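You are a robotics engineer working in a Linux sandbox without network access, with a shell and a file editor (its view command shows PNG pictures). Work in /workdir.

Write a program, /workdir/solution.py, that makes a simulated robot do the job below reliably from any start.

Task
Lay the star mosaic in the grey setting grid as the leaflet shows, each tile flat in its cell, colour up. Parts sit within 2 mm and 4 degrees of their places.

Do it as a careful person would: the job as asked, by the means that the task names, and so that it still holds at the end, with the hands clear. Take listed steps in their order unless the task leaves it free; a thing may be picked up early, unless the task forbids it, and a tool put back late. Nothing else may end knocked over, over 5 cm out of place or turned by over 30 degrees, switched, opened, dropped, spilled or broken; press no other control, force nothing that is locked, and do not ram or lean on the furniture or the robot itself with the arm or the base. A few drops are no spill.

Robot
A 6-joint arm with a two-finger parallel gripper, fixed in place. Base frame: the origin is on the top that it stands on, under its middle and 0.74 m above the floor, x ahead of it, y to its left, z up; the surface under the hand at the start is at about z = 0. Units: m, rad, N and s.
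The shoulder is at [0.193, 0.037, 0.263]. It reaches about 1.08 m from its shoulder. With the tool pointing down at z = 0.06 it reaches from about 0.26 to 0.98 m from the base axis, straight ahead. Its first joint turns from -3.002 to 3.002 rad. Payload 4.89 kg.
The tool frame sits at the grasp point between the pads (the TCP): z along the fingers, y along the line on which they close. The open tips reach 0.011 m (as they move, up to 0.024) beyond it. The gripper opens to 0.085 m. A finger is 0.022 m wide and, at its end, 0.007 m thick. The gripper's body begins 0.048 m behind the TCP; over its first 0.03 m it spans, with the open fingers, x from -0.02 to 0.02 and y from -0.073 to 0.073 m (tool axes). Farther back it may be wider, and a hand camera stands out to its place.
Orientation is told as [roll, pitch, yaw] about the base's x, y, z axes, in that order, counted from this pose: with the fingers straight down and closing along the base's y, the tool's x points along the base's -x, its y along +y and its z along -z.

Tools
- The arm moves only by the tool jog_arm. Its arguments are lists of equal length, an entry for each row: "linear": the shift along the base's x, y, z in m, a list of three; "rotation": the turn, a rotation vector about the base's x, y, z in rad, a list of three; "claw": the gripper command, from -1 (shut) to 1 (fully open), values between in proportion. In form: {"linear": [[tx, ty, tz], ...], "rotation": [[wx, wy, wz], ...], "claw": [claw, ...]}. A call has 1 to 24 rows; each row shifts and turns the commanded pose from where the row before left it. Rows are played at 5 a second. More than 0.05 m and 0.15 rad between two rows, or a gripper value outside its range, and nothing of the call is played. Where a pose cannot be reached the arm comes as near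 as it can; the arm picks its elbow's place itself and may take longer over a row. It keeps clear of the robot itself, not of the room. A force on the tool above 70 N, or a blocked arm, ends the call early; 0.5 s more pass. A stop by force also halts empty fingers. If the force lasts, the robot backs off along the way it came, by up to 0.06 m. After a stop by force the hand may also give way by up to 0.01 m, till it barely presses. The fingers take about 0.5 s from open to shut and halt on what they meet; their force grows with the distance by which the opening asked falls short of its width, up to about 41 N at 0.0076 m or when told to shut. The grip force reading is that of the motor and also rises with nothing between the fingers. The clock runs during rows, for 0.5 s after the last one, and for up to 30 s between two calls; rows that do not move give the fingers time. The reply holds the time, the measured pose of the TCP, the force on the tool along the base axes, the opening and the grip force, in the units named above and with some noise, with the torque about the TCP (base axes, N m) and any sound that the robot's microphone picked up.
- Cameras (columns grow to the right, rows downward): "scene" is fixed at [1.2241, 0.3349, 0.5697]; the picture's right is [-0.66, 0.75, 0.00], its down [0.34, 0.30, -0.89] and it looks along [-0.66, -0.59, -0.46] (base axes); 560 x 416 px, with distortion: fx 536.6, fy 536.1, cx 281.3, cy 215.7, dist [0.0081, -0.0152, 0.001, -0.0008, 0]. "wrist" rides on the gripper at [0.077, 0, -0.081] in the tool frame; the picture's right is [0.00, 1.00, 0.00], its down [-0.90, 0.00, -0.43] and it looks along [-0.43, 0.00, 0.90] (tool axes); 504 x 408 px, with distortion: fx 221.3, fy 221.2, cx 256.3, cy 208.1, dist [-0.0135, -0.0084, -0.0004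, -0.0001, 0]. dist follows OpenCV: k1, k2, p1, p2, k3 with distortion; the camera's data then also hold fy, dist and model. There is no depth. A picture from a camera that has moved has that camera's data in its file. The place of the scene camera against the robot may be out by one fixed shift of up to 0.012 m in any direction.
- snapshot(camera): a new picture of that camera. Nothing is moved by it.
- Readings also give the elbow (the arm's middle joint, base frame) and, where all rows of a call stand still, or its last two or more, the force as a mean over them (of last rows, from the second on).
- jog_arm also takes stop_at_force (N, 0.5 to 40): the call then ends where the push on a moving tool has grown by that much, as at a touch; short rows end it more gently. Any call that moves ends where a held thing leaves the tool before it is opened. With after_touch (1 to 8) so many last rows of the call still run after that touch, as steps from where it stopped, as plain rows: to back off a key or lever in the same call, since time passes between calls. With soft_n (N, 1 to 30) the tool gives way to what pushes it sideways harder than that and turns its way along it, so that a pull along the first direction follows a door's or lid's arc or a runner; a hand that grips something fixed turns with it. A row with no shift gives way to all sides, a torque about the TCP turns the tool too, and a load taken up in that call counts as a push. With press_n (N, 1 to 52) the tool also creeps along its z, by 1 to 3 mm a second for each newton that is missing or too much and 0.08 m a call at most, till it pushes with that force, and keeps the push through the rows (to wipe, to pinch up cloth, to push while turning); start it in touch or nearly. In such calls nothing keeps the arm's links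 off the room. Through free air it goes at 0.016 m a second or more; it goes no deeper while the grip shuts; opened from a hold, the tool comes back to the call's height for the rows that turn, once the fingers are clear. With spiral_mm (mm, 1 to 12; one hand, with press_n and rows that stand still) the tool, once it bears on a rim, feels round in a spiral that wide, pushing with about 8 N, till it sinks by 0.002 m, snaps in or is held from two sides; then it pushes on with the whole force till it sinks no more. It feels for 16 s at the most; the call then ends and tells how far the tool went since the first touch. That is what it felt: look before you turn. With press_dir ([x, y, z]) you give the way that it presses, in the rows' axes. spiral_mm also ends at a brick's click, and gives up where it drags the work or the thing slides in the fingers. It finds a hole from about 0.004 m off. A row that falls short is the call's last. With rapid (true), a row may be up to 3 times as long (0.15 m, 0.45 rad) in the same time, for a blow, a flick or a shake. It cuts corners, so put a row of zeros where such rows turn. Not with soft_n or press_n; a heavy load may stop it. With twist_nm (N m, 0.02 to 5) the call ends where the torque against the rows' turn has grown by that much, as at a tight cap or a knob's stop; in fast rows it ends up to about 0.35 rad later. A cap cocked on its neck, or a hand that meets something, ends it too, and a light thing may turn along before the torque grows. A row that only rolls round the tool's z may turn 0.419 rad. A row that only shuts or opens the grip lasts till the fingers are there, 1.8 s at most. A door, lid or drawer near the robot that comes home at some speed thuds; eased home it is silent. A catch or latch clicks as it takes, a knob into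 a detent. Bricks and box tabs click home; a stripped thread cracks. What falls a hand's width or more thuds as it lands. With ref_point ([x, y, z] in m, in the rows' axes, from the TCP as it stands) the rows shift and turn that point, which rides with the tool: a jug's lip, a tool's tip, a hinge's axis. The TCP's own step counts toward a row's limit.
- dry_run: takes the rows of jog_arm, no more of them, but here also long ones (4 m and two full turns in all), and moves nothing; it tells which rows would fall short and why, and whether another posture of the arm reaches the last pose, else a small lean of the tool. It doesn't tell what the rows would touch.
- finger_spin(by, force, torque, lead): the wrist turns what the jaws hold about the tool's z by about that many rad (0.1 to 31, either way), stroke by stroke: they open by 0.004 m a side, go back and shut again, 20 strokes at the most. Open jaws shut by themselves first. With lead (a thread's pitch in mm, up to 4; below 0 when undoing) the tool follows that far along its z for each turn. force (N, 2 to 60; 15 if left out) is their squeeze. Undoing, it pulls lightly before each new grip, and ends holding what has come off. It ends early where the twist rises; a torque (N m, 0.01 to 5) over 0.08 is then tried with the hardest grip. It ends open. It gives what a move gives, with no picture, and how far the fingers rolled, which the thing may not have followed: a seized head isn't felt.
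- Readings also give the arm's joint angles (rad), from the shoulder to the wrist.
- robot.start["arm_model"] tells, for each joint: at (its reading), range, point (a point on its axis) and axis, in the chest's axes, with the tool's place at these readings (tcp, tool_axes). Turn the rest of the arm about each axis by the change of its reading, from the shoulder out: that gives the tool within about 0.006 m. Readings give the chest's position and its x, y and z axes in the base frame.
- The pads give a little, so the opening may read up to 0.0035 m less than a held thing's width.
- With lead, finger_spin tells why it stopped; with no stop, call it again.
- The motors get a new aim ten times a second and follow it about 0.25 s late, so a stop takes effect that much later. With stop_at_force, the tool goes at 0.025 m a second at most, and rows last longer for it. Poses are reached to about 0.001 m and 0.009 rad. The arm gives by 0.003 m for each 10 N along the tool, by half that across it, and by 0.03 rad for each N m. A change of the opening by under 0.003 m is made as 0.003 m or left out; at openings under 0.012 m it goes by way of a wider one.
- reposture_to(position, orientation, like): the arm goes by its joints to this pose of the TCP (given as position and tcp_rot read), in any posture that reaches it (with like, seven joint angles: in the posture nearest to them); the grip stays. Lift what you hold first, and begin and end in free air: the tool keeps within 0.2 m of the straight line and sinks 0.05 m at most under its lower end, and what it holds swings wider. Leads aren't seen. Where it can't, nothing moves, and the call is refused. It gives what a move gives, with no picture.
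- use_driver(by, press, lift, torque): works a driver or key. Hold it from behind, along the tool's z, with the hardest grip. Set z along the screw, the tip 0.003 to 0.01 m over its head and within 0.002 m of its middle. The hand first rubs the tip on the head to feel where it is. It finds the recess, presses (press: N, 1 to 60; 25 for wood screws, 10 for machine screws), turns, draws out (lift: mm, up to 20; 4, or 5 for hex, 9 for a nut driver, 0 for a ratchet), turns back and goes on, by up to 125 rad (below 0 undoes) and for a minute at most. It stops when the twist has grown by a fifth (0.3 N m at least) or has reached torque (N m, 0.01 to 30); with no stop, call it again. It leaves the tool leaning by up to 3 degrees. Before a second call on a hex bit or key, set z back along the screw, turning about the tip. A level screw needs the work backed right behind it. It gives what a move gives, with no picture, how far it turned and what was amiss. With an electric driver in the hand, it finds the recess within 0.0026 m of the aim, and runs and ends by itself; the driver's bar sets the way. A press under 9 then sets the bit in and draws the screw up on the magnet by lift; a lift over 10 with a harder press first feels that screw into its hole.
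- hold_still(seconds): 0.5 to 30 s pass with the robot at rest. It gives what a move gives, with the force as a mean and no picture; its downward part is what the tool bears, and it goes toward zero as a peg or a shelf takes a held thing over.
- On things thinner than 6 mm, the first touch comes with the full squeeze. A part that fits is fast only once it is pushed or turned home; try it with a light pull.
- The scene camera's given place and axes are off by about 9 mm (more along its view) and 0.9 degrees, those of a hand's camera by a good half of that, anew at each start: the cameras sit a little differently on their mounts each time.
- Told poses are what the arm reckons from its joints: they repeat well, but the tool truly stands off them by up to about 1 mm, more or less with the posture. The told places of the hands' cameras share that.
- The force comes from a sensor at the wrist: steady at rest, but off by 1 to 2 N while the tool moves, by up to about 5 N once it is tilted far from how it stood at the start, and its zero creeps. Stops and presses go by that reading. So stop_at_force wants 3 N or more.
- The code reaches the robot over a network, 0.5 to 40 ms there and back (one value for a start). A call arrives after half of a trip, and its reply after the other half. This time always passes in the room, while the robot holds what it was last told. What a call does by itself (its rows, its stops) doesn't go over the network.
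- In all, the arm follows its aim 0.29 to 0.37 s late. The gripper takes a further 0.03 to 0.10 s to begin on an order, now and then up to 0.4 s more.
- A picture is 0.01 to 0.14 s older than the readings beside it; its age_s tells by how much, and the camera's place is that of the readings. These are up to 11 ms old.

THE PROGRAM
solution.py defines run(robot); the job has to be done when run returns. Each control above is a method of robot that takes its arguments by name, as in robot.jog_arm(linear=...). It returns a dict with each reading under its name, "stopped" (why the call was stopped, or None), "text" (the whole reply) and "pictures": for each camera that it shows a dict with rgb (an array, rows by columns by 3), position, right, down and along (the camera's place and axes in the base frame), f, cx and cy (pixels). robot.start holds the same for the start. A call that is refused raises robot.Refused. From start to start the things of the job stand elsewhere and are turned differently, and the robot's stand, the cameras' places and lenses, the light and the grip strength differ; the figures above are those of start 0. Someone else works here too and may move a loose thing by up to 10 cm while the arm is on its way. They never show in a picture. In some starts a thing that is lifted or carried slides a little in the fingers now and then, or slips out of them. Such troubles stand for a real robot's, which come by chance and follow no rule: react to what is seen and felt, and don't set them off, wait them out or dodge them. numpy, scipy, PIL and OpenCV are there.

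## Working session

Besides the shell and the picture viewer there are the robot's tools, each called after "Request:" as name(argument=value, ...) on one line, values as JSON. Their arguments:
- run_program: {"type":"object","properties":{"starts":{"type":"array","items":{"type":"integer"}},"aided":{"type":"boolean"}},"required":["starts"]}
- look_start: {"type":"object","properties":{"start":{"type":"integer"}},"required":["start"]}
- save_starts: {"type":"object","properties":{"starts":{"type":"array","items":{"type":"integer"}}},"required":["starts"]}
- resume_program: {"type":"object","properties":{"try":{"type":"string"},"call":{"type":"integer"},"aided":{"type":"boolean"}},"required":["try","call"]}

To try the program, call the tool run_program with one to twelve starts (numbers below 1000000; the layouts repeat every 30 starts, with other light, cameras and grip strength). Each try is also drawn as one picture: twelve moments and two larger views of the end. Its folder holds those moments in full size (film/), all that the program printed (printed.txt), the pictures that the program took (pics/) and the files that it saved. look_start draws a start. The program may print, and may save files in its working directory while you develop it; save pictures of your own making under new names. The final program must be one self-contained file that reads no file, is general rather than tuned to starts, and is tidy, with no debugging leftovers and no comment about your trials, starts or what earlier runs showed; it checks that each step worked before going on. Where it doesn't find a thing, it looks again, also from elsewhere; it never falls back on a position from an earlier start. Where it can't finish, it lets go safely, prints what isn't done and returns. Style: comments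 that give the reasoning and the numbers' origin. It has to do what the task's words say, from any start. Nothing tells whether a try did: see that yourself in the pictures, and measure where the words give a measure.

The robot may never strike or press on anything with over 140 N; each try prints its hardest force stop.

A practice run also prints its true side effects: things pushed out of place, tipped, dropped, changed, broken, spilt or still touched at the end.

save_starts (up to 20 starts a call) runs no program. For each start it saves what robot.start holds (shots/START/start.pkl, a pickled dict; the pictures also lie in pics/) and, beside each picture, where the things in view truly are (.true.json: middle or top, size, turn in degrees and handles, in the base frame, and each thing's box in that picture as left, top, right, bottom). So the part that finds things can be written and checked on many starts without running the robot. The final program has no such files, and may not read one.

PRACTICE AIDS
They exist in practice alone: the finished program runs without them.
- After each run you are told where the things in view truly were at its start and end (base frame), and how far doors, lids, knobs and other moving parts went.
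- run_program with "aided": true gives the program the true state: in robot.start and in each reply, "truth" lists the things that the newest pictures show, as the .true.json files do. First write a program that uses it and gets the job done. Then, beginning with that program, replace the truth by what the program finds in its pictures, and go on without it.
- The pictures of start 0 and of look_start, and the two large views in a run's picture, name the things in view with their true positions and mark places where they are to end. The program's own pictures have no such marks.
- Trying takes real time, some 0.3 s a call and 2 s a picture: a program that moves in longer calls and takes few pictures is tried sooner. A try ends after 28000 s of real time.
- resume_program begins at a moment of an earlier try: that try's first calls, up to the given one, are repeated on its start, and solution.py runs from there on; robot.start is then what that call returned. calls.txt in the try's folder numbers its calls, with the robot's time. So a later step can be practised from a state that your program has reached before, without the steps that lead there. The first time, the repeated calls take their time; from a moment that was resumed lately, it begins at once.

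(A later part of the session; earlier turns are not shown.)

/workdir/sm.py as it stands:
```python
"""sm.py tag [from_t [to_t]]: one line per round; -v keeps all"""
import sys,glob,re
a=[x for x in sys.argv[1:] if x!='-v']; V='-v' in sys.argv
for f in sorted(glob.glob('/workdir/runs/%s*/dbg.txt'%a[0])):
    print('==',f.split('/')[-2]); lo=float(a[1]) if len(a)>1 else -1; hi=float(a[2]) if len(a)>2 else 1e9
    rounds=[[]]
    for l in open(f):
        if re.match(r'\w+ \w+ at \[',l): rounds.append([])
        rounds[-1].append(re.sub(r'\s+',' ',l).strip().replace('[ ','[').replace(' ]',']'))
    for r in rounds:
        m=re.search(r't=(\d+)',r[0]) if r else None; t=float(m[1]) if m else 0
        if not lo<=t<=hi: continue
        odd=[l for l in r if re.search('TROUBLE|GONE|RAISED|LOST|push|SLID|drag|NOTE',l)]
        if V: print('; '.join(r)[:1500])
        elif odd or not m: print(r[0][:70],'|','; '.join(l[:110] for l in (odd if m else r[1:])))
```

Request:
run_program(starts=[77,81,82,62,69,85,74,66,61,84,88,72])

```text
start 77: the program crashed; ended at 253 s after 144 calls; force stops 0; side effects: mosaic yellow is still touched; picture: runs/018_start77/film.png
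truly, at the start (base frame, m): mosaic setting grid middle [0.352, 0.051, 0.014], turned -135.0 degrees; diamond tile middle [0.269, 0.261, 0.017], turned -43.0 degrees; diamond tile middle [0.298, 0.381, 0.017], turned -48.0 degrees; diamond tile middle [0.179, 0.352, 0.017], turned -44.0 degrees; diamond tile middle [0.208, 0.471, 0.017], turned -46.0 degrees; diamond tile middle [0.344, 0.335, 0.017], turned -43.0 degrees; diamond tile middle [0.224, 0.306, 0.017], turned -48.0 degrees; diamond tile middle [0.073, 0.284, 0.017], turned 79.0 degrees; diamond tile middle [0.102, 0.447, 0.014], turned -110.0 degrees; triangle tile middle [0.106, 0.196, 0.008], turned -135.0 degrees; triangle tile middle [0.15, 0.238, 0.017], turned -48.0 degrees; triangle tile middle [0.158, 0.134, 0.014], turned -115.0 degrees; triangle tile middle [0.052, 0.391, 0.012], turned -146.0 degrees; square tile middle [0.458, -0.172, 0.008], turned -142.0 degrees; square tile middle [0.565, -0.175, 0.017], turned -48.0 degrees; square tile middle [0.517, -0.128, 0.017], turned -44.0 degrees
truly, at the end (base frame, m): mosaic setting grid middle [0.352, 0.051, 0.014], turned -135.0 degrees; diamond tile middle [0.336, 0.012, 0.032], turned -22.0 degrees; diamond tile middle [0.313, 0.067, 0.032], turned -112.0 degrees; diamond tile middle [0.392, 0.036, 0.032], turned -113.0 degrees; diamond tile middle [0.369, 0.091, 0.032], turned 157.0 degrees; diamond tile middle [0.344, 0.335, 0.017], turned -43.0 degrees; diamond tile middle [0.224, 0.306, 0.017], turned -48.0 degrees; diamond tile middle [0.073, 0.284, 0.017], turned 79.0 degrees; diamond tile middle [0.102, 0.447, 0.014], turned -110.0 degrees; triangle tile middle [0.106, 0.196, 0.008], turned -135.0 degrees; triangle tile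 middle [0.15, 0.238, 0.017], turned -48.0 degrees; triangle tile middle [0.158, 0.134, 0.014], turned -115.0 degrees; triangle tile middle [0.051, 0.391, 0.012], turned -146.0 degrees; square tile middle [0.458, -0.172, 0.008], turned -142.0 degrees; square tile middle [0.565, -0.175, 0.017], turned -48.0 degrees; square tile middle [0.517, -0.128, 0.017], turned -44.0 degrees
solution.py:1261: RuntimeWarning: invalid value encountered in arccos
  cost = 1 + 2 * (2 - merit) + 0.5 * np.arccos(-flush[2, 2]) + (grip in kind.spare)
Traceback (most recent call last):
  File "solution.py", line 2069, in run
    _run(rec)
    ~~~~^^^^^
  File "solution.py", line 2030, in run
    job.lay_all()
    ~~~~~~~~~~~^^
  File "solution.py", line 1999, in lay_all
    self.lay_one(self.missing()[0])
    ~~~~~~~~~~~~^^^^^^^^^^^^^^^^^^^
  File "solution.py", line 1945, in lay_one
    self.pick(tile, view)
    ~~~~~~~~~^^^^^^^^^^^^
  File "solution.py", line 1739, in pick
    dbg("  grip", "up" * grasp.upright, arm.posture, "cost %.2f" % grasp.cost, arm.opening, arm.reading["grip_force"], np.round(1000 * (tool.inverse() @ arm.pose).p, 1), "tilt %.0f" % np.degrees(tool.tilt))  #DEV
                  ~~~~~^~~~~~~~~~~~~~~
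TypeError: can't multiply sequence by non-int of type 'numpy.bool'

start 81: the program crashed; ended at 128 s after 87 calls; force stops 0; side effects: mosaic blue is still touched; picture: runs/018_start81/film.png
truly, at the start (base frame, m): mosaic setting grid middle [0.506, -0.377, 0.014], turned 176.0 degrees; diamond tile middle [0.712, -0.373, 0.017], turned -179.0 degrees; diamond tile middle [0.716, -0.492, 0.017], turned -121.0 degrees; diamond tile middle [0.916, -0.29, 0.017], turned 116.0 degrees; diamond tile middle [0.886, -0.48, 0.017], turned 179.0 degrees; diamond tile middle [0.763, -0.257, 0.017], turned -172.0 degrees; diamond tile middle [0.758, -0.375, 0.017], turned 177.0 degrees; diamond tile middle [0.822, -0.298, 0.017], turned 170.0 degrees; diamond tile middle [0.685, -0.234, 0.017], turned 164.0 degrees; triangle tile middle [0.931, -0.537, 0.012], turned -172.0 degrees; triangle tile middle [0.937, -0.213, 0.008], turned -42.0 degrees; triangle tile middle [0.945, -0.427, 0.008], turned 174.0 degrees; triangle tile middle [0.857, -0.2, 0.008], turned -4.0 degrees; square tile middle [0.088, -0.284, 0.017], turned 102.0 degrees; square tile middle [0.17, -0.297, 0.017], turned 93.0 degrees; square tile middle [0.278, -0.195, 0.008], turned -60.0 degrees
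truly, at the end (base frame, m): mosaic setting grid middle [0.506, -0.377, 0.014], turned 176.0 degrees; diamond tile middle [0.493, -0.337, 0.032], turned -162.0 degrees; diamond tile middle [0.519, -0.418, 0.032], turned -162.0 degrees; diamond tile middle [0.916, -0.29, 0.017], turned 116.0 degrees; diamond tile middle [0.886, -0.48, 0.017], turned 179.0 degrees; diamond tile middle [0.763, -0.257, 0.017], turned -172.0 degrees; diamond tile middle [0.758, -0.375, 0.017], turned 177.0 degrees; diamond tile middle [0.822, -0.298, 0.017], turned 170.0 degrees; diamond tile middle [0.685, -0.234, 0.017], turned 164.0 degrees; triangle tile middle [0.931, -0.537, 0.012], turned -172.0 degrees; triangle tile middle [0.937, -0.213, 0.008], turned -42.0 degrees; triangle tile middle [0.945, -0.427, 0.008], turned 174.0 degrees; triangle tile middle [0.857, -0.2, 0.008], turned -4.0 degrees; square tile middle [0.088, -0.284, 0.017], turned 102.0 degrees; square tile middle [0.17, -0.297, 0.017], turned 93.0 degrees; square tile middle [0.278, -0.195, 0.008], turned -60.0 degrees
solution.py:1261: RuntimeWarning: invalid value encountered in arccos
  cost = 1 + 2 * (2 - merit) + 0.5 * np.arccos(-flush[2, 2]) + (grip in kind.spare)
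solution.py:1244: RuntimeWarning: invalid value encountered in arccos
  cost += np.arccos(-world[2, 2]) + 4 * abs(roll) + 150 * np.clip(0.007 - depth_to(board), 0, 0.01)
Traceback (most recent call last):
  File "solution.py", line 2069, in run
    _run(rec)
    ~~~~^^^^^
  File "solution.py", line 2030, in run
    job.lay_all()
    ~~~~~~~~~~~^^
  File "solution.py", line 1999, in lay_all
    self.lay_one(self.missing()[0])
    ~~~~~~~~~~~~^^^^^^^^^^^^^^^^^^^
  File "solution.py", line 1945, in lay_one
    self.pick(tile, view)
    ~~~~~~~~~^^^^^^^^^^^^
  File "solution.py", line 1739, in pick
    dbg("  grip", "up" * grasp.upright, arm.posture, "cost %.2f" % grasp.cost, arm.opening, arm.reading["grip_force"], np.round(1000 * (tool.inverse() @ arm.pose).p, 1), "tilt %.0f" % np.degrees(tool.tilt))  #DEV
                  ~~~~~^~~~~~~~~~~~~~~
TypeError: can't multiply sequence by non-int of type 'numpy.bool'

start 82: the program crashed; ended at 308 s after 189 calls; force stops 0; side effects: mosaic yellow is still touched; picture: runs/018_start82/film.png
truly, at the start (base frame, m): mosaic setting grid middle [0.499, 0.062, 0.014], turned 139.0 degrees; diamond tile middle [0.34, 0.19, 0.017], turned -43.0 degrees; diamond tile middle [0.369, 0.31, 0.017], turned -48.0 degrees; diamond tile middle [0.194, 0.262, 0.017], turned -140.0 degrees; diamond tile middle [0.301, 0.422, 0.017], turned 152.0 degrees; diamond tile middle [0.414, 0.265, 0.017], turned -43.0 degrees; diamond tile middle [0.183, 0.169, 0.017], turned -54.0 degrees; diamond tile middle [0.324, 0.355, 0.017], turned -44.0 degrees; diamond tile middle [0.194, 0.398, 0.014], turned 14.0 degrees; triangle tile middle [0.136, 0.221, 0.017], turned -125.0 degrees; triangle tile middle [0.051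, 0.243, 0.008], turned 30.0 degrees; triangle tile middle [0.209, 0.078, 0.008], turned 70.0 degrees; triangle tile middle [0.14, 0.332, 0.015], turned 80.0 degrees; square tile middle [0.71, -0.239, 0.017], turned -66.0 degrees; square tile middle [0.64, -0.26, 0.017], turned -50.0 degrees; square tile middle [0.578, -0.168, 0.017], turned 29.0 degrees
truly, at the end (base frame, m): mosaic setting grid middle [0.499, 0.062, 0.014], turned 139.0 degrees; diamond tile middle [0.513, 0.104, 0.032], turned -19.0 degrees; diamond tile middle [0.54, 0.049, 0.032], turned -108.0 degrees; diamond tile middle [0.486, 0.023, 0.032], turned 161.0 degrees; diamond tile middle [0.459, 0.076, 0.032], turned 72.0 degrees; diamond tile middle [0.414, 0.265, 0.017], turned -43.0 degrees; diamond tile middle [0.462, 0.043, 0.032], turned -63.0 degrees; diamond tile middle [0.537, 0.082, 0.032], turned -64.0 degrees; diamond tile middle [0.194, 0.398, 0.014], turned 13.0 degrees; triangle tile middle [0.136, 0.221, 0.017], turned -125.0 degrees; triangle tile middle [0.051, 0.243, 0.008], turned 30.0 degrees; triangle tile middle [0.209, 0.078, 0.008], turned 70.0 degrees; triangle tile middle [0.14, 0.332, 0.015], turned 80.0 degrees; square tile middle [0.71, -0.239, 0.017], turned -66.0 degrees; square tile middle [0.64, -0.26, 0.017], turned -50.0 degrees; square tile middle [0.578, -0.168, 0.017], turned 29.0 degrees
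solution.py:1261: RuntimeWarning: invalid value encountered in arccos
  cost = 1 + 2 * (2 - merit) + 0.5 * np.arccos(-flush[2, 2]) + (grip in kind.spare)
Traceback (most recent call last):
  File "solution.py", line 2069, in run
    _run(rec)
    ~~~~^^^^^
  File "solution.py", line 2030, in run
    job.lay_all()
    ~~~~~~~~~~~^^
  File "solution.py", line 1999, in lay_all
    self.lay_one(self.missing()[0])
    ~~~~~~~~~~~~^^^^^^^^^^^^^^^^^^^
  File "solution.py", line 1945, in lay_one
    self.pick(tile, view)
    ~~~~~~~~~^^^^^^^^^^^^
  File "solution.py", line 1739, in pick
    dbg("  grip", "up" * grasp.upright, arm.posture, "cost %.2f" % grasp.cost, arm.opening, arm.reading["grip_force"], np.round(1000 * (tool.inverse() @ arm.pose).p, 1), "tilt %.0f" % np.degrees(tool.tilt))  #DEV
                  ~~~~~^~~~~~~~~~~~~~~
TypeError: can't multiply sequence by non-int of type 'numpy.bool'

start 62: the program crashed; ended at 156 s after 92 calls; force stops 0; side effects: mosaic blue is still touched; picture: runs/018_start62/film.png
truly, at the start (base frame, m): mosaic setting grid middle [0.373, 0.089, 0.014], turned -48.0 degrees; diamond tile middle [0.269, 0.261, 0.017], turned -43.0 degrees; diamond tile middle [0.298, 0.381, 0.017], turned -48.0 degrees; diamond tile middle [0.179, 0.352, 0.017], turned -44.0 degrees; diamond tile middle [0.247, 0.517, 0.015], turned -64.0 degrees; diamond tile middle [0.109, 0.419, 0.017], turned -15.0 degrees; diamond tile middle [0.224, 0.306, 0.017], turned -48.0 degrees; diamond tile middle [0.253, 0.426, 0.017], turned -44.0 degrees; diamond tile middle [0.169, 0.477, 0.017], turned -160.0 degrees; triangle tile middle [0.151, 0.137, 0.008], turned 39.0 degrees; triangle tile middle [0.114, 0.283, 0.017],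 turned 152.0 degrees; triangle tile middle [0.068, 0.214, 0.008], turned 53.0 degrees; triangle tile middle [0.034, 0.354, 0.017], turned -154.0 degrees; square tile middle [0.612, -0.222, 0.017], turned -43.0 degrees; square tile middle [0.565, -0.175, 0.017], turned -48.0 degrees; square tile middle [0.517, -0.128, 0.017], turned -44.0 degrees
truly, at the end (base frame, m): mosaic setting grid middle [0.373, 0.089, 0.014], turned -48.0 degrees; diamond tile middle [0.269, 0.261, 0.017], turned -43.0 degrees; diamond tile middle [0.355, 0.052, 0.032], turned -26.0 degrees; diamond tile middle [0.392, 0.128, 0.032], turned -26.0 degrees; diamond tile middle [0.247, 0.517, 0.015], turned -64.0 degrees; diamond tile middle [0.109, 0.419, 0.017], turned -15.0 degrees; diamond tile middle [0.224, 0.306, 0.017], turned -48.0 degrees; diamond tile middle [0.253, 0.426, 0.017], turned -44.0 degrees; diamond tile middle [0.169, 0.477, 0.017], turned -160.0 degrees; triangle tile middle [0.151, 0.137, 0.008], turned 39.0 degrees; triangle tile middle [0.114, 0.283, 0.017], turned 152.0 degrees; triangle tile middle [0.068, 0.214, 0.008], turned 53.0 degrees; triangle tile middle [0.034, 0.354, 0.017], turned -154.0 degrees; square tile middle [0.612, -0.222, 0.017], turned -43.0 degrees; square tile middle [0.565, -0.175, 0.017], turned -48.0 degrees; square tile middle [0.517, -0.128, 0.017], turned -44.0 degrees
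solution.py:1261: RuntimeWarning: invalid value encountered in arccos
  cost = 1 + 2 * (2 - merit) + 0.5 * np.arccos(-flush[2, 2]) + (grip in kind.spare)
Traceback (most recent call last):
  File "solution.py", line 2069, in run
    _run(rec)
    ~~~~^^^^^
  File "solution.py", line 2030, in run
    job.lay_all()
    ~~~~~~~~~~~^^
  File "solution.py", line 1999, in lay_all
    self.lay_one(self.missing()[0])
    ~~~~~~~~~~~~^^^^^^^^^^^^^^^^^^^
  File "solution.py", line 1945, in lay_one
    self.pick(tile, view)
    ~~~~~~~~~^^^^^^^^^^^^
  File "solution.py", line 1739, in pick
    dbg("  grip", "up" * grasp.upright, arm.posture, "cost %.2f" % grasp.cost, arm.opening, arm.reading["grip_force"], np.round(1000 * (tool.inverse() @ arm.pose).p, 1), "tilt %.0f" % np.degrees(tool.tilt))  #DEV
                  ~~~~~^~~~~~~~~~~~~~~
TypeError: can't multiply sequence by non-int of type 'numpy.bool'

start 69: the program crashed; ended at 525 s after 316 calls; force stops 0; side effects: mosaic white is still touched; picture: runs/018_start69/film.png
truly, at the start (base frame, m): mosaic setting grid middle [0.358, 0.081, 0.014], turned -46.0 degrees; diamond tile middle [0.269, 0.261, 0.017], turned -43.0 degrees; diamond tile middle [0.32, 0.401, 0.017], turned 133.0 degrees; diamond tile middle [0.179, 0.352, 0.017], turned -44.0 degrees; diamond tile middle [0.213, 0.516, 0.017], turned 72.0 degrees; diamond tile middle [0.344, 0.335, 0.017], turned -43.0 degrees; diamond tile middle [0.224, 0.306, 0.017], turned -48.0 degrees; diamond tile middle [0.253, 0.426, 0.017], turned -44.0 degrees; diamond tile middle [0.135, 0.418, 0.017], turned -93.0 degrees; triangle tile middle [0.117, 0.192, 0.014], turned -52.0 degrees; triangle tile middle [0.093, 0.254, 0.017],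 turned 105.0 degrees; triangle tile middle [-0.001, 0.295, 0.008], turned -124.0 degrees; triangle tile middle [0.031, 0.368, 0.012], turned 121.0 degrees; square tile middle [0.62, -0.118, 0.017], turned 98.0 degrees; square tile middle [0.6, -0.195, 0.017], turned 123.0 degrees; square tile middle [0.425, -0.135, 0.013], turned -179.0 degrees
truly, at the end (base frame, m): mosaic setting grid middle [0.358, 0.081, 0.014], turned -46.0 degrees; diamond tile middle [0.341, 0.043, 0.032], turned -24.0 degrees; diamond tile middle [0.319, 0.099, 0.032], turned -114.0 degrees; diamond tile middle [0.397, 0.065, 0.032], turned 66.0 degrees; diamond tile middle [0.376, 0.12, 0.032], turned -23.0 degrees; diamond tile middle [0.373, 0.042, 0.032], turned 21.0 degrees; diamond tile middle [0.318, 0.066, 0.032], turned -69.0 degrees; diamond tile middle [0.398, 0.096, 0.032], turned -69.0 degrees; diamond tile middle [0.342, 0.121, 0.032], turned -159.0 degrees; triangle tile middle [0.117, 0.191, 0.014], turned -52.0 degrees; triangle tile middle [0.317, 0.217, 0.024], turned 62.0 degrees; triangle tile middle [0.404, 0.125, 0.032], turned 44.0 degrees; triangle tile middle [0.031, 0.368, 0.013], turned 121.0 degrees; square tile middle [0.62, -0.118, 0.017], turned 98.0 degrees; square tile middle [0.6, -0.195, 0.017], turned 123.0 degrees; square tile middle [0.425, -0.135, 0.013], turned -179.0 degrees
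solution.py:1244: RuntimeWarning: invalid value encountered in arccos
  cost += np.arccos(-world[2, 2]) + 4 * abs(roll) + 150 * np.clip(0.007 - depth_to(board), 0, 0.01)
solution.py:1261: RuntimeWarning: invalid value encountered in arccos
  cost = 1 + 2 * (2 - merit) + 0.5 * np.arccos(-flush[2, 2]) + (grip in kind.spare)
Traceback (most recent call last):
  File "solution.py", line 2069, in run
    _run(rec)
    ~~~~^^^^^
  File "solution.py", line 2030, in run
    job.lay_all()
    ~~~~~~~~~~~^^
  File "solution.py", line 1999, in lay_all
    self.lay_one(self.missing()[0])
    ~~~~~~~~~~~~^^^^^^^^^^^^^^^^^^^
  File "solution.py", line 1945, in lay_one
    self.pick(tile, view)
    ~~~~~~~~~^^^^^^^^^^^^
  File "solution.py", line 1739, in pick
    dbg("  grip", "up" * grasp.upright, arm.posture, "cost %.2f" % grasp.cost, arm.opening, arm.reading["grip_force"], np.round(1000 * (tool.inverse() @ arm.pose).p, 1), "tilt %.0f" % np.degrees(tool.tilt))  #DEV
                  ~~~~~^~~~~~~~~~~~~~~
TypeError: can't multiply sequence by non-int of type 'numpy.bool'

start 85: the program crashed; ended at 133 s after 86 calls; force stops 0; side effects: mosaic left is still touched; mosaic blue is still touched; picture: runs/018_start85/film.png
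truly, at the start (base frame, m): mosaic setting grid middle [0.511, -0.324, 0.014], turned -179.0 degrees; diamond tile middle [0.93, -0.501, 0.016], turned 132.0 degrees; diamond tile middle [0.758, -0.48, 0.017], turned 177.0 degrees; diamond tile middle [0.822, -0.375, 0.017], turned -179.0 degrees; diamond tile middle [0.944, -0.381, 0.008], turned -173.0 degrees; diamond tile middle [0.829, -0.28, 0.017], turned 175.0 degrees; diamond tile middle [0.726, -0.36, 0.017], turned -153.0 degrees; diamond tile middle [0.826, -0.512, 0.017], turned 90.0 degrees; diamond tile middle [0.936, -0.212, 0.013], turned 129.0 degrees; triangle tile middle [0.685, -0.444, 0.017], turned 56.0 degrees; triangle tile middle [0.763, -0.274, 0.017], turned 177.0 degrees; triangle tile middle [0.792, -0.199, 0.008], turned -136.0 degrees; triangle tile middle [0.92, -0.297, 0.017], turned 86.0 degrees; square tile middle [0.165, -0.3, 0.017], turned -98.0 degrees; square tile middle [0.058, -0.341, 0.013], turned 98.0 degrees; square tile middle [0.243, -0.275, 0.017], turned -179.0 degrees
truly, at the end (base frame, m): mosaic setting grid middle [0.511, -0.324, 0.014], turned -179.0 degrees; diamond tile middle [0.93, -0.501, 0.016], turned 132.0 degrees; diamond tile middle [0.528, -0.363, 0.032], turned -156.0 degrees; diamond tile middle [0.495, -0.286, 0.032], turned -156.0 degrees; diamond tile middle [0.943, -0.381, 0.008], turned -173.0 degrees; diamond tile middle [0.829, -0.28, 0.017], turned 175.0 degrees; diamond tile middle [0.726, -0.36, 0.017], turned -153.0 degrees; diamond tile middle [0.826, -0.512, 0.017], turned 90.0 degrees; diamond tile middle [0.936, -0.212, 0.013], turned 129.0 degrees; triangle tile middle [0.685, -0.444, 0.017], turned 56.0 degrees; triangle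 tile middle [0.763, -0.274, 0.017], turned 177.0 degrees; triangle tile middle [0.792, -0.199, 0.008], turned -136.0 degrees; triangle tile middle [0.92, -0.297, 0.017], turned 86.0 degrees; square tile middle [0.165, -0.3, 0.017], turned -98.0 degrees; square tile middle [0.058, -0.341, 0.013], turned 98.0 degrees; square tile middle [0.243, -0.275, 0.017], turned -179.0 degrees
solution.py:1261: RuntimeWarning: invalid value encountered in arccos
  cost = 1 + 2 * (2 - merit) + 0.5 * np.arccos(-flush[2, 2]) + (grip in kind.spare)
solution.py:1244: RuntimeWarning: invalid value encountered in arccos
  cost += np.arccos(-world[2, 2]) + 4 * abs(roll) + 150 * np.clip(0.007 - depth_to(board), 0, 0.01)
Traceback (most recent call last):
  File "solution.py", line 2069, in run
    _run(rec)
    ~~~~^^^^^
  File "solution.py", line 2030, in run
    job.lay_all()
    ~~~~~~~~~~~^^
  File "solution.py", line 1999, in lay_all
    self.lay_one(self.missing()[0])
    ~~~~~~~~~~~~^^^^^^^^^^^^^^^^^^^
  File "solution.py", line 1945, in lay_one
    self.pick(tile, view)
    ~~~~~~~~~^^^^^^^^^^^^
  File "solution.py", line 1739, in pick
    dbg("  grip", "up" * grasp.upright, arm.posture, "cost %.2f" % grasp.cost, arm.opening, arm.reading["grip_force"], np.round(1000 * (tool.inverse() @ arm.pose).p, 1), "tilt %.0f" % np.degrees(tool.tilt))  #DEV
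                  ~~~~~^~~~~~~~~~~~~~~
TypeError: can't multiply sequence by non-int of type 'numpy.bool'

start 74: the program crashed; ended at 103 s after 70 calls; force stops 0; side effects: mosaic blue is still touched; picture: runs/018_start74/film.png
truly, at the start (base frame, m): mosaic setting grid middle [0.508, -0.255, 0.014], turned 3.0 degrees; diamond tile middle [0.771, -0.424, 0.017], turned -1.0 degrees; diamond tile middle [0.76, -0.534, 0.016], turned 20.0 degrees; diamond tile middle [0.935, -0.367, 0.015], turned 82.0 degrees; diamond tile middle [0.699, -0.222, 0.015], turned -161.0 degrees; diamond tile middle [0.694, -0.48, 0.017], turned -178.0 degrees; diamond tile middle [0.801, -0.202, 0.008], turned 83.0 degrees; diamond tile middle [0.693, -0.395, 0.017], turned 51.0 degrees; diamond tile middle [0.942, -0.448, 0.013], turned 42.0 degrees; triangle tile middle [0.947, -0.294, 0.008], turned 167.0 degrees; triangle tile middle [0.703, -0.306, 0.017], turned 41.0 degrees; triangle tile middle [0.848, -0.345, 0.017], turned 8.0 degrees; triangle tile middle [0.94, -0.208, 0.008], turned 155.0 degrees; square tile middle [0.11, -0.275, 0.017], turned -178.0 degrees; square tile middle [0.188, -0.412, 0.017], turned 63.0 degrees; square tile middle [0.302, -0.284, 0.017], turned 117.0 degrees
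truly, at the end (base frame, m): mosaic setting grid middle [0.508, -0.255, 0.014], turned 3.0 degrees; diamond tile middle [0.824, -0.467, 0.017], turned -1.0 degrees; diamond tile middle [0.76, -0.535, 0.016], turned 20.0 degrees; diamond tile middle [0.935, -0.367, 0.015], turned 82.0 degrees; diamond tile middle [0.7, -0.222, 0.015], turned -161.0 degrees; diamond tile middle [0.694, -0.48, 0.017], turned -178.0 degrees; diamond tile middle [0.801, -0.202, 0.008], turned 83.0 degrees; diamond tile middle [0.693, -0.395, 0.017], turned 51.0 degrees; diamond tile middle [0.942, -0.448, 0.013], turned 42.0 degrees; triangle tile middle [0.947, -0.294, 0.008], turned 167.0 degrees; triangle tile middle [0.703, -0.306, 0.017], turned 41.0 degrees; triangle tile middle [0.848, -0.345, 0.017], turned 8.0 degrees; triangle tile middle [0.94, -0.208, 0.008], turned 155.0 degrees; square tile middle [0.11, -0.275, 0.017], turned -178.0 degrees; square tile middle [0.188, -0.412, 0.017], turned 63.0 degrees; square tile middle [0.302, -0.284, 0.017], turned 117.0 degrees
solution.py:1261: RuntimeWarning: invalid value encountered in arccos
  cost = 1 + 2 * (2 - merit) + 0.5 * np.arccos(-flush[2, 2]) + (grip in kind.spare)
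Traceback (most recent call last):
  File "solution.py", line 2069, in run
    _run(rec)
    ~~~~^^^^^
  File "solution.py", line 2030, in run
    job.lay_all()
    ~~~~~~~~~~~^^
  File "solution.py", line 1999, in lay_all
    self.lay_one(self.missing()[0])
    ~~~~~~~~~~~~^^^^^^^^^^^^^^^^^^^
  File "solution.py", line 1945, in lay_one
    self.pick(tile, view)
    ~~~~~~~~~^^^^^^^^^^^^
  File "solution.py", line 1739, in pick
    dbg("  grip", "up" * grasp.upright, arm.posture, "cost %.2f" % grasp.cost, arm.opening, arm.reading["grip_force"], np.round(1000 * (tool.inverse() @ arm.pose).p, 1), "tilt %.0f" % np.degrees(tool.tilt))  #DEV
                  ~~~~~^~~~~~~~~~~~~~~
TypeError: can't multiply sequence by non-int of type 'numpy.bool'

start 66: the program ran to its end; ended at 420 s after 255 calls; force stops 0; side effects: none; picture: runs/018_start66/film.png
truly, at the start (base frame, m): mosaic setting grid middle [0.493, -0.369, 0.014], turned 175.0 degrees; diamond tile middle [0.704, -0.375, 0.017], turned -175.0 degrees; diamond tile middle [0.758, -0.48, 0.017], turned 177.0 degrees; diamond tile middle [0.83, -0.388, 0.017], turned -9.0 degrees; diamond tile middle [0.906, -0.534, 0.016], turned 166.0 degrees; diamond tile middle [0.746, -0.203, 0.008], turned 92.0 degrees; diamond tile middle [0.758, -0.375, 0.017], turned 177.0 degrees; diamond tile middle [0.688, -0.462, 0.017], turned -82.0 degrees; diamond tile middle [0.914, -0.424, 0.017], turned -43.0 degrees; triangle tile middle [0.695, -0.286, 0.017], turned 24.0 degrees; triangle tile middle [0.763, -0.274, 0.017], turned 177.0 degrees; triangle tile middle [0.826, -0.22, 0.012], turned -140.0 degrees; triangle tile middle [0.899, -0.234, 0.017], turned 153.0 degrees; square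 tile middle [0.313, -0.368, 0.017], turned 38.0 degrees; square tile middle [0.187, -0.301, 0.017], turned -173.0 degrees; square tile middle [0.065, -0.336, 0.014], turned -11.0 degrees
truly, at the end (base frame, m): mosaic setting grid middle [0.505, -0.315, 0.014], turned 176.0 degrees; diamond tile middle [0.519, -0.356, 0.032], turned -161.0 degrees; diamond tile middle [0.758, -0.48, 0.017], turned 177.0 degrees; diamond tile middle [0.83, -0.388, 0.017], turned -9.0 degrees; diamond tile middle [0.906, -0.534, 0.016], turned 166.0 degrees; diamond tile middle [0.746, -0.203, 0.008], turned 92.0 degrees; diamond tile middle [0.758, -0.375, 0.017], turned 177.0 degrees; diamond tile middle [0.688, -0.462, 0.017], turned -82.0 degrees; diamond tile middle [0.914, -0.424, 0.017], turned -43.0 degrees; triangle tile middle [0.695, -0.286, 0.017], turned 24.0 degrees; triangle tile middle [0.763, -0.274, 0.017], turned 177.0 degrees; triangle tile middle [0.826, -0.22, 0.012], turned -140.0 degrees; triangle tile middle [0.899, -0.234, 0.017], turned 153.0 degrees; square tile middle [0.313, -0.368, 0.017], turned 38.0 degrees; square tile middle [0.187, -0.301, 0.017], turned -173.0 degrees; square tile middle [0.065, -0.336, 0.014], turned -11.0 degrees
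solution.py:1261: RuntimeWarning: invalid value encountered in arccos
  cost = 1 + 2 * (2 - merit) + 0.5 * np.arccos(-flush[2, 2]) + (grip in kind.spare)
Stopped, as trying again does not help. Not laid: 4 x blue diamond, 4 x yellow diamond, 4 x white triangle, 4 x red square, 4 x green bar

start 61: the program crashed; ended at 104 s after 68 calls; force stops 0; side effects: mosaic blue is still touched; picture: runs/018_start61/film.png
truly, at the start (base frame, m): mosaic setting grid middle [0.511, -0.14, 0.014], turned -92.0 degrees; diamond tile middle [0.698, -0.341, 0.017], turned -1.0 degrees; diamond tile middle [0.758, -0.38, 0.017], turned 177.0 degrees; diamond tile middle [0.822, -0.275, 0.017], turned -179.0 degrees; diamond tile middle [0.928, -0.361, 0.016], turned 115.0 degrees; diamond tile middle [0.915, -0.205, 0.017], turned -100.0 degrees; diamond tile middle [0.703, -0.25, 0.017], turned 114.0 degrees; diamond tile middle [0.822, -0.38, 0.017], turned -179.0 degrees; diamond tile middle [0.939, -0.283, 0.015], turned 91.0 degrees; triangle tile middle [0.727, -0.187, 0.017], turned 99.0 degrees; triangle tile middle [0.825, -0.143, 0.017], turned 84.0 degrees; triangle tile middle [0.931, -0.115, 0.008], turned 138.0 degrees; triangle tile middle [0.712, -0.104, 0.01], turned -16.0 degrees; square tile middle [0.243, -0.395, 0.017], turned 132.0 degrees; square tile middle [0.177, -0.175, 0.017], turned 177.0 degrees; square tile middle [0.245, -0.127, 0.016], turned 76.0 degrees
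truly, at the end (base frame, m): mosaic setting grid middle [0.511, -0.14, 0.014], turned -92.0 degrees; diamond tile middle [0.698, -0.341, 0.017], turned -1.0 degrees; diamond tile middle [0.693, -0.288, 0.024], turned -120.0 degrees; diamond tile middle [0.822, -0.275, 0.017], turned -179.0 degrees; diamond tile middle [0.929, -0.361, 0.016], turned 115.0 degrees; diamond tile middle [0.915, -0.205, 0.017], turned -99.0 degrees; diamond tile middle [0.703, -0.249, 0.017], turned 113.0 degrees; diamond tile middle [0.822, -0.38, 0.017], turned -179.0 degrees; diamond tile middle [0.939, -0.283, 0.015], turned 91.0 degrees; triangle tile middle [0.727, -0.187, 0.017], turned 99.0 degrees; triangle tile middle [0.825, -0.143, 0.017], turned 84.0 degrees; triangle tile middle [0.931, -0.115, 0.008], turned 138.0 degrees; triangle tile middle [0.712, -0.104, 0.01], turned -16.0 degrees; square tile middle [0.243, -0.395, 0.017], turned 132.0 degrees; square tile middle [0.177, -0.175, 0.017], turned 177.0 degrees; square tile middle [0.245, -0.127, 0.016], turned 76.0 degrees
solution.py:1261: RuntimeWarning: invalid value encountered in arccos
  cost = 1 + 2 * (2 - merit) + 0.5 * np.arccos(-flush[2, 2]) + (grip in kind.spare)
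solution.py:1244: RuntimeWarning: invalid value encountered in arccos
  cost += np.arccos(-world[2, 2]) + 4 * abs(roll) + 150 * np.clip(0.007 - depth_to(board), 0, 0.01)
Traceback (most recent call last):
  File "solution.py", line 2069, in run
    _run(rec)
    ~~~~^^^^^
  File "solution.py", line 2030, in run
    job.lay_all()
    ~~~~~~~~~~~^^
  File "solution.py", line 1999, in lay_all
    self.lay_one(self.missing()[0])
    ~~~~~~~~~~~~^^^^^^^^^^^^^^^^^^^
  File "solution.py", line 1945, in lay_one
    self.pick(tile, view)
    ~~~~~~~~~^^^^^^^^^^^^
  File "solution.py", line 1739, in pick
    dbg("  grip", "up" * grasp.upright, arm.posture, "cost %.2f" % grasp.cost, arm.opening, arm.reading["grip_force"], np.round(1000 * (tool.inverse() @ arm.pose).p, 1), "tilt %.0f" % np.degrees(tool.tilt))  #DEV
                  ~~~~~^~~~~~~~~~~~~~~
TypeError: can't multiply sequence by non-int of type 'numpy.bool'

start 84: the program crashed; ended at 160 s after 107 calls; force stops 0; side effects: mosaic blue is still touched; picture: runs/018_start84/film.png
truly, at the start (base frame, m): mosaic setting grid middle [0.538, 0.045, 0.014], turned -133.0 degrees; diamond tile middle [0.685, 0.155, 0.017], turned -133.0 degrees; diamond tile middle [0.879, 0.118, 0.014], turned -10.0 degrees; diamond tile middle [0.643, 0.357, 0.008], turned 117.0 degrees; diamond tile middle [0.919, 0.243, 0.017], turned 2.0 degrees; diamond tile middle [0.759, 0.081, 0.017], turned -133.0 degrees; diamond tile middle [0.73, 0.2, 0.017], turned -138.0 degrees; diamond tile middle [0.831, 0.202, 0.017], turned -129.0 degrees; diamond tile middle [0.798, 0.394, 0.008], turned 48.0 degrees; triangle tile middle [0.617, 0.23, 0.017], turned -133.0 degrees; triangle tile middle [0.56,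 0.274, 0.008], turned 54.0 degrees; triangle tile middle [0.771, 0.257, 0.017], turned 171.0 degrees; triangle tile middle [0.732, 0.345, 0.017], turned -10.0 degrees; square tile middle [0.323, -0.37, 0.015], turned 28.0 degrees; square tile middle [0.217, -0.196, 0.017], turned 147.0 degrees; square tile middle [0.257, -0.072, 0.017], turned -15.0 degrees
truly, at the end (base frame, m): mosaic setting grid middle [0.538, 0.045, 0.014], turned -133.0 degrees; diamond tile middle [0.498, 0.06, 0.032], turned -111.0 degrees; diamond tile middle [0.879, 0.118, 0.015], turned -11.0 degrees; diamond tile middle [0.578, 0.029, 0.032], turned 69.0 degrees; diamond tile middle [0.523, 0.005, 0.032], turned -20.0 degrees; diamond tile middle [0.759, 0.081, 0.017], turned -133.0 degrees; diamond tile middle [0.73, 0.2, 0.017], turned -138.0 degrees; diamond tile middle [0.831, 0.202, 0.017], turned -129.0 degrees; diamond tile middle [0.798, 0.394, 0.008], turned 48.0 degrees; triangle tile middle [0.617, 0.23, 0.017], turned -133.0 degrees; triangle tile middle [0.56, 0.274, 0.008], turned 54.0 degrees; triangle tile middle [0.771, 0.257, 0.017], turned 171.0 degrees; triangle tile middle [0.732, 0.345, 0.017], turned -10.0 degrees; square tile middle [0.323, -0.37, 0.015], turned 28.0 degrees; square tile middle [0.217, -0.196, 0.017], turned 147.0 degrees; square tile middle [0.257, -0.072, 0.017], turned -15.0 degrees
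solution.py:1261: RuntimeWarning: invalid value encountered in arccos
  cost = 1 + 2 * (2 - merit) + 0.5 * np.arccos(-flush[2, 2]) + (grip in kind.spare)
Traceback (most recent call last):
  File "solution.py", line 2069, in run
    _run(rec)
    ~~~~^^^^^
  File "solution.py", line 2030, in run
    job.lay_all()
    ~~~~~~~~~~~^^
  File "solution.py", line 1999, in lay_all
    self.lay_one(self.missing()[0])
    ~~~~~~~~~~~~^^^^^^^^^^^^^^^^^^^
  File "solution.py", line 1945, in lay_one
    self.pick(tile, view)
    ~~~~~~~~~^^^^^^^^^^^^
  File "solution.py", line 1739, in pick
    dbg("  grip", "up" * grasp.upright, arm.posture, "cost %.2f" % grasp.cost, arm.opening, arm.reading["grip_force"], np.round(1000 * (tool.inverse() @ arm.pose).p, 1), "tilt %.0f" % np.degrees(tool.tilt))  #DEV
                  ~~~~~^~~~~~~~~~~~~~~
TypeError: can't multiply sequence by non-int of type 'numpy.bool'

start 88: the program crashed; ended at 186 s after 120 calls; force stops 0; side effects: mosaic blue is still touched; picture: runs/018_start88/film.png
truly, at the start (base frame, m): mosaic setting grid middle [0.538, 0.014, 0.014], turned -138.0 degrees; diamond tile middle [0.677, 0.154, 0.017], turned -133.0 degrees; diamond tile middle [0.796, 0.124, 0.017], turned -138.0 degrees; diamond tile middle [0.748, 0.443, 0.008], turned 37.0 degrees; diamond tile middle [0.939, 0.245, 0.014], turned 159.0 degrees; diamond tile middle [0.751, 0.079, 0.017], turned -133.0 degrees; diamond tile middle [0.722, 0.199, 0.017], turned -138.0 degrees; diamond tile middle [0.842, 0.17, 0.017], turned -134.0 degrees; diamond tile middle [0.874, 0.294, 0.014], turned -136.0 degrees; triangle tile middle [0.601, 0.241, 0.017], turned 78.0 degrees; triangle tile middle [0.769, 0.288, 0.017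], turned 114.0 degrees; triangle tile middle [0.699, 0.319, 0.017], turned -134.0 degrees; triangle tile middle [0.745, 0.364, 0.017], turned -136.0 degrees; square tile middle [0.176, -0.237, 0.013], turned 99.0 degrees; square tile middle [0.276, -0.022, 0.013], turned 161.0 degrees; square tile middle [0.263, -0.141, 0.017], turned 87.0 degrees
truly, at the end (base frame, m): mosaic setting grid middle [0.538, 0.014, 0.014], turned -138.0 degrees; diamond tile middle [0.501, 0.033, 0.032], turned -116.0 degrees; diamond tile middle [0.577, -0.004, 0.032], turned -115.0 degrees; diamond tile middle [0.52, -0.024, 0.032], turned -25.0 degrees; diamond tile middle [0.938, 0.246, 0.014], turned 159.0 degrees; diamond tile middle [0.751, 0.079, 0.017], turned -133.0 degrees; diamond tile middle [0.722, 0.199, 0.017], turned -138.0 degrees; diamond tile middle [0.842, 0.17, 0.017], turned -134.0 degrees; diamond tile middle [0.874, 0.294, 0.014], turned -136.0 degrees; triangle tile middle [0.601, 0.241, 0.017], turned 78.0 degrees; triangle tile middle [0.769, 0.288, 0.017], turned 114.0 degrees; triangle tile middle [0.699, 0.319, 0.017], turned -134.0 degrees; triangle tile middle [0.745, 0.364, 0.017], turned -136.0 degrees; square tile middle [0.176, -0.237, 0.013], turned 99.0 degrees; square tile middle [0.276, -0.022, 0.013], turned 161.0 degrees; square tile middle [0.263, -0.141, 0.017], turned 87.0 degrees
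solution.py:1261: RuntimeWarning: invalid value encountered in arccos
  cost = 1 + 2 * (2 - merit) + 0.5 * np.arccos(-flush[2, 2]) + (grip in kind.spare)
Traceback (most recent call last):
  File "solution.py", line 2069, in run
    _run(rec)
    ~~~~^^^^^
  File "solution.py", line 2030, in run
    job.lay_all()
    ~~~~~~~~~~~^^
  File "solution.py", line 1999, in lay_all
    self.lay_one(self.missing()[0])
    ~~~~~~~~~~~~^^^^^^^^^^^^^^^^^^^
  File "solution.py", line 1945, in lay_one
    self.pick(tile, view)
    ~~~~~~~~~^^^^^^^^^^^^
  File "solution.py", line 1739, in pick
    dbg("  grip", "up" * grasp.upright, arm.posture, "cost %.2f" % grasp.cost, arm.opening, arm.reading["grip_force"], np.round(1000 * (tool.inverse() @ arm.pose).p, 1), "tilt %.0f" % np.degrees(tool.tilt))  #DEV
                  ~~~~~^~~~~~~~~~~~~~~
TypeError: can't multiply sequence by non-int of type 'numpy.bool'

start 72: the program crashed; ended at 449 s after 257 calls; force stops 0; side effects: mosaic blue is still touched; picture: runs/018_start72/film.png
truly, at the start (base frame, m): mosaic setting grid middle [0.385, 0.084, 0.014], turned -48.0 degrees; diamond tile middle [0.167, 0.242, 0.017], turned 139.0 degrees; diamond tile middle [0.298, 0.381, 0.017], turned -48.0 degrees; diamond tile middle [0.179, 0.374, 0.017], turned 131.0 degrees; diamond tile middle [0.218, 0.496, 0.017], turned 138.0 degrees; diamond tile middle [0.36, 0.346, 0.017], turned 41.0 degrees; diamond tile middle [0.224, 0.306, 0.017], turned -48.0 degrees; diamond tile middle [0.253, 0.426, 0.017], turned -44.0 degrees; diamond tile middle [0.105, 0.447, 0.014], turned 12.0 degrees; triangle tile middle [0.294, 0.278, 0.017], turned 126.0 degrees; triangle tile middle [0.005, 0.279, 0.008], turned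 99.0 degrees; triangle tile middle [0.104, 0.283, 0.017], turned -44.0 degrees; triangle tile middle [0.049, 0.388, 0.008], turned 151.0 degrees; square tile middle [0.577, -0.164, 0.017], turned 85.0 degrees; square tile middle [0.694, -0.2, 0.015], turned 138.0 degrees; square tile middle [0.517, -0.128, 0.017], turned -44.0 degrees
truly, at the end (base frame, m): mosaic setting grid middle [0.385, 0.084, 0.014], turned -48.0 degrees; diamond tile middle [0.347, 0.102, 0.032], turned 65.0 degrees; diamond tile middle [0.403, 0.122, 0.032], turned -25.0 degrees; diamond tile middle [0.29, 0.321, 0.024], turned -5.0 degrees; diamond tile middle [0.423, 0.066, 0.032], turned 65.0 degrees; diamond tile middle [0.36, 0.346, 0.017], turned 41.0 degrees; diamond tile middle [0.224, 0.307, 0.017], turned -48.0 degrees; diamond tile middle [0.253, 0.426, 0.017], turned -44.0 degrees; diamond tile middle [0.105, 0.447, 0.014], turned 12.0 degrees; triangle tile middle [0.294, 0.275, 0.017], turned 131.0 degrees; triangle tile middle [0.005, 0.279, 0.008], turned 99.0 degrees; triangle tile middle [0.104, 0.283, 0.017], turned -44.0 degrees; triangle tile middle [0.049, 0.388, 0.008], turned 151.0 degrees; square tile middle [0.577, -0.164, 0.017], turned 85.0 degrees; square tile middle [0.694, -0.2, 0.015], turned 138.0 degrees; square tile middle [0.517, -0.128, 0.017], turned -44.0 degrees
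solution.py:1244: RuntimeWarning: invalid value encountered in arccos
  cost += np.arccos(-world[2, 2]) + 4 * abs(roll) + 150 * np.clip(0.007 - depth_to(board), 0, 0.01)
solution.py:1261: RuntimeWarning: invalid value encountered in arccos
  cost = 1 + 2 * (2 - merit) + 0.5 * np.arccos(-flush[2, 2]) + (grip in kind.spare)
Traceback (most recent call last):
  File "solution.py", line 2069, in run
    _run(rec)
    ~~~~^^^^^
  File "solution.py", line 2030, in run
    job.lay_all()
    ~~~~~~~~~~~^^
  File "solution.py", line 1999, in lay_all
    self.lay_one(self.missing()[0])
    ~~~~~~~~~~~~^^^^^^^^^^^^^^^^^^^
  File "solution.py", line 1945, in lay_one
    self.pick(tile, view)
    ~~~~~~~~~^^^^^^^^^^^^
  File "solution.py", line 1739, in pick
    dbg("  grip", "up" * grasp.upright, arm.posture, "cost %.2f" % grasp.cost, arm.opening, arm.reading["grip_force"], np.round(1000 * (tool.inverse() @ arm.pose).p, 1), "tilt %.0f" % np.degrees(tool.tilt))  #DEV
                  ~~~~~^~~~~~~~~~~~~~~
TypeError: can't multiply sequence by non-int of type 'numpy.bool'
```

```bash
cd /workdir; ls -l --time-style=full-iso runs/018*/dbg.txt runs/018*/solution.py | awk '{print $7,$9}' | cut -c1-8,19-; python sm.py 018 | grep -v "^calibrated" | cut -c1-200; python sm.py 018_start66 0 180 -v | cut -c1-700
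```

```text
22:33:12 runs/018_start61/dbg.txt
22:27:50 runs/018_start61/solution.py
22:33:40 runs/018_start62/dbg.txt
22:26:12 runs/018_start62/solution.py
22:42:39 runs/018_start66/dbg.txt
22:26:55 runs/018_start66/solution.py
22:47:55 runs/018_start69/dbg.txt
22:27:43 runs/018_start69/solution.py
22:43:32 runs/018_start72/dbg.txt
22:26:12 runs/018_start72/solution.py
22:32:04 runs/018_start74/dbg.txt
22:26:51 runs/018_start74/solution.py
22:37:25 runs/018_start77/dbg.txt
22:26:51 runs/018_start77/solution.py
22:33:20 runs/018_start81/dbg.txt
22:26:46 runs/018_start81/solution.py
22:39:06 runs/018_start82/dbg.txt
22:26:11 runs/018_start82/solution.py
22:35:12 runs/018_start84/dbg.txt
22:27:48 runs/018_start84/solution.py
22:33:06 runs/018_start85/dbg.txt
22:26:06 runs/018_start85/solution.py
22:35:51 runs/018_start88/dbg.txt
22:27:42 runs/018_start88/solution.py
== 018_start61
blue diamond at [0.758 -0.381 0.022] t=54 f0 0.84 | TROUBLE the arm did not get through: stopped in row 7: the held thing left the tool; the commanded pose is now
== 018_start62
== 018_start66
blue diamond at [0.704 -0.375 0.018] t=55 f0 0.82 | GRID LOST; TROUBLE nothing is to be felt where a face should be
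blue diamond at [0.52 -0.355 0.043] t=99 f0 1.00 | TROUBLE nothing is to be felt where a face should be
blue diamond at [0.519 -0.355 0.043] t=115 f1 1.00 | TROUBLE nothing is to be felt where a face should be
blue diamond at [0.519 -0.355 0.043] t=133 f2 1.00 | TROUBLE nothing is to be felt where a face should be
blue diamond at [0.519 -0.355 0.043] t=151 f3 1.00 | TROUBLE nothing is to be felt where a face should be
blue diamond at [0.519 -0.356 0.043] t=201 f0 1.00 | TROUBLE nothing is to be felt where a face should be
blue diamond at [0.519 -0.355 0.043] t=218 f1 1.00 | TROUBLE nothing is to be felt where a face should be
blue diamond at [0.519 -0.355 0.043] t=235 f2 1.00 | TROUBLE nothing is to be felt where a face should be
blue diamond at [0.519 -0.355 0.043] t=253 f3 1.00 | TROUBLE nothing is to be felt where a face should be
blue diamond at [0.519 -0.355 0.043] t=302 f0 1.00 | TROUBLE nothing is to be felt where a face should be
blue diamond at [0.519 -0.355 0.042] t=318 f1 1.00 | TROUBLE nothing is to be felt where a face should be
blue diamond at [0.519 -0.355 0.043] t=336 f2 1.00 | TROUBLE nothing is to be felt where a face should be
blue diamond at [0.519 -0.355 0.043] t=354 f3 1.00 | TROUBLE nothing is to be felt where a face should be
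blue diamond at [0.519 -0.356 0.043] t=402 f0 1.00 | TROUBLE nothing is to be felt where a face should be
== 018_start69
blue diamond at [0.178 0.353 0.026] t=85 f0 0.81 | TROUBLE the arm did not get through: stopped in row 6: the held thing left the tool; the commanded pose is now
yellow diamond at [0.135 0.421 0.018] t=262 f0 0.80 | TROUBLE the arm did not get through: stopped in row 5: the held thing left the tool; the commanded pose is now
yellow diamond at [0.136 0.418 0.02] t=280 f1 1.00 | TROUBLE the arm did not get through: stopped in row 14: the held thing left the tool; the commanded pose is no
white triangle at [0.092 0.25 0.018] t=404 f0 0.88 | TROUBLE the arm did not get through: stopped in row 10: the held thing left the tool; the commanded pose is no
white triangle at [0.391 0.14 0.044] t=424 f0 1.00 | GONE
== 018_start72
blue diamond at [0.179 0.376 0.025] t=180 f0 0.74 | TROUBLE the arm did not get through: stopped in row 6: the held thing left the tool; the commanded pose is now
blue diamond at [0.309 0.288 0.02] t=199 f0 1.00 | TROUBLE a finger met something beside the blue diamond
blue diamond at [0.294 0.317 0.021] t=224 f1 1.00 | TROUBLE a finger met something beside the blue diamond
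blue diamond at [0.294 0.319 0.018] t=282 f2 1.00 | TROUBLE a finger met something beside the blue diamond
blue diamond at [0.294 0.319 0.018] t=309 f3 1.00 | TROUBLE a finger met something beside the blue diamond
blue diamond at [0.294 0.319 0.017] t=329 f4 1.00 | TROUBLE a finger met something beside the blue diamond
blue diamond at [0.294 0.319 0.018] t=352 f5 1.00 | TROUBLE a finger met something beside the blue diamond
blue diamond at [0.293 0.317 0.019] t=374 f6 1.00 | TROUBLE a finger met something beside the blue diamond
blue diamond at [0.294 0.319 0.018] t=390 f7 1.00 | TROUBLE a finger met something beside the blue diamond
blue diamond at [0.294 0.318 0.019] t=412 f8 1.00 | TROUBLE a finger met something beside the blue diamond
== 018_start74
blue diamond at [0.771 -0.425 0.026] t=48 f0 0.79 | TROUBLE nothing is to be felt where a face should be
blue diamond at [0.771 -0.426 0.024] t=63 f1 1.00 | TROUBLE the arm did not get through: stopped in row 6: the held thing left the tool; the commanded pose is now
== 018_start77
== 018_start81
== 018_start82
blue diamond at [0.37 0.309 0.026] t=112 f0 0.78 | TROUBLE nothing is to be felt where a face should be
== 018_start84
== 018_start85
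== 018_start88
blue diamond at [0.676 0.153 0.022] t=88 f0 0.83 | TROUBLE nothing is to be felt where a face should be
== 018_start66
calibrated 7 0.96; gauge 3.88 level 28.2; body 0.54 tilt 79 glaze 0.00; body 0.89 tilt 95 glaze 0.16; body 0.63 tilt 69 glaze 0.00; body 0.64 tilt 135 glaze 0.05; mount [-0.0032 0.0031 0.0017 -0.0023 0.0028 -0.0028] [0.4934 -0.3678 0.0278] [0.0055 -0.0016 1.4886]; [[0.81, 0.82, 0.82, 0.69], [0.69, 0.65, 0.78, 0.68], [0.36, 0.32, 0.39, 0.39, 0.34, 0.36, 0.36, 0.48, 0.43, 0.36, 0.37, 0.57, 0.83, 0.83, 0.51], [0.77, 0.8, 0.81, 0.66], [0.79, 0.83, 0.8, 0.65, 0.12]]
blue diamond at [0.704 -0.375 0.018] t=55 f0 0.82; try 0.0 1.00 0.98 1 tilt 0 low 11.9; felt -3.3 top 24.5 fit 0.90; grip up 1 cost 0.00 0.0295 30.2 [0.3 -0. 0.7] tilt 0; held 0.72 [-0.83 0.6 0.03] 0.1 loose 0.84 [-0.2 -0. 0.5] [1.9 -2.1 -0.1]; GRID LOST; held 0.75 [0.18 0.07 0.04] 0.2 loose 0.89 [-0.2 -0.2 0.3] [0.1 -2.5 -0.6]; cell 2 [0.9 -0.68 -0.07]; stop False [0.86 -0.08 -0.76] 1.2; TROUBLE nothing is to be felt where a face should be
blue diamond at [0.52 -0.355 0.043] t=99 f0 1.00; follow 0.97 1 tilt 0; follow 0.88 2 tilt 0; TROUBLE nothing is to be felt where a face should be
blue diamond at [0.519 -0.355 0.043] t=115 f1 1.00; follow 0.97 1 tilt 0; follow 0.86 2 tilt 0; TROUBLE nothing is to be felt where a face should be
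blue diamond at [0.519 -0.355 0.043] t=133 f2 1.00; follow 0.97 1 tilt 0; follow 0.92 2 tilt 0; TROUBLE nothing is to be felt where a face should be
blue diamond at [0.519 -0.355 0.043] t=151 f3 1.00; follow 0.92 1 tilt 0; follow 0.91 2 tilt 0; felt -3.5 top 39.6 fit 0.92; grip up 1 cost 0.00 0.0295 36.7 [-0. 0.2 0.3] tilt 0; held 0.73 [0.86 2.62 0.06] 1.9 loose 0.88 [0.1 -0.4 0.8] [1. -1.1 -0.9]; cell 2 [0.38 0.34 0.15]; stop False [0.16 -0.37 -0.04] -1.0; TROUBLE nothing is to be felt where a face should be
```

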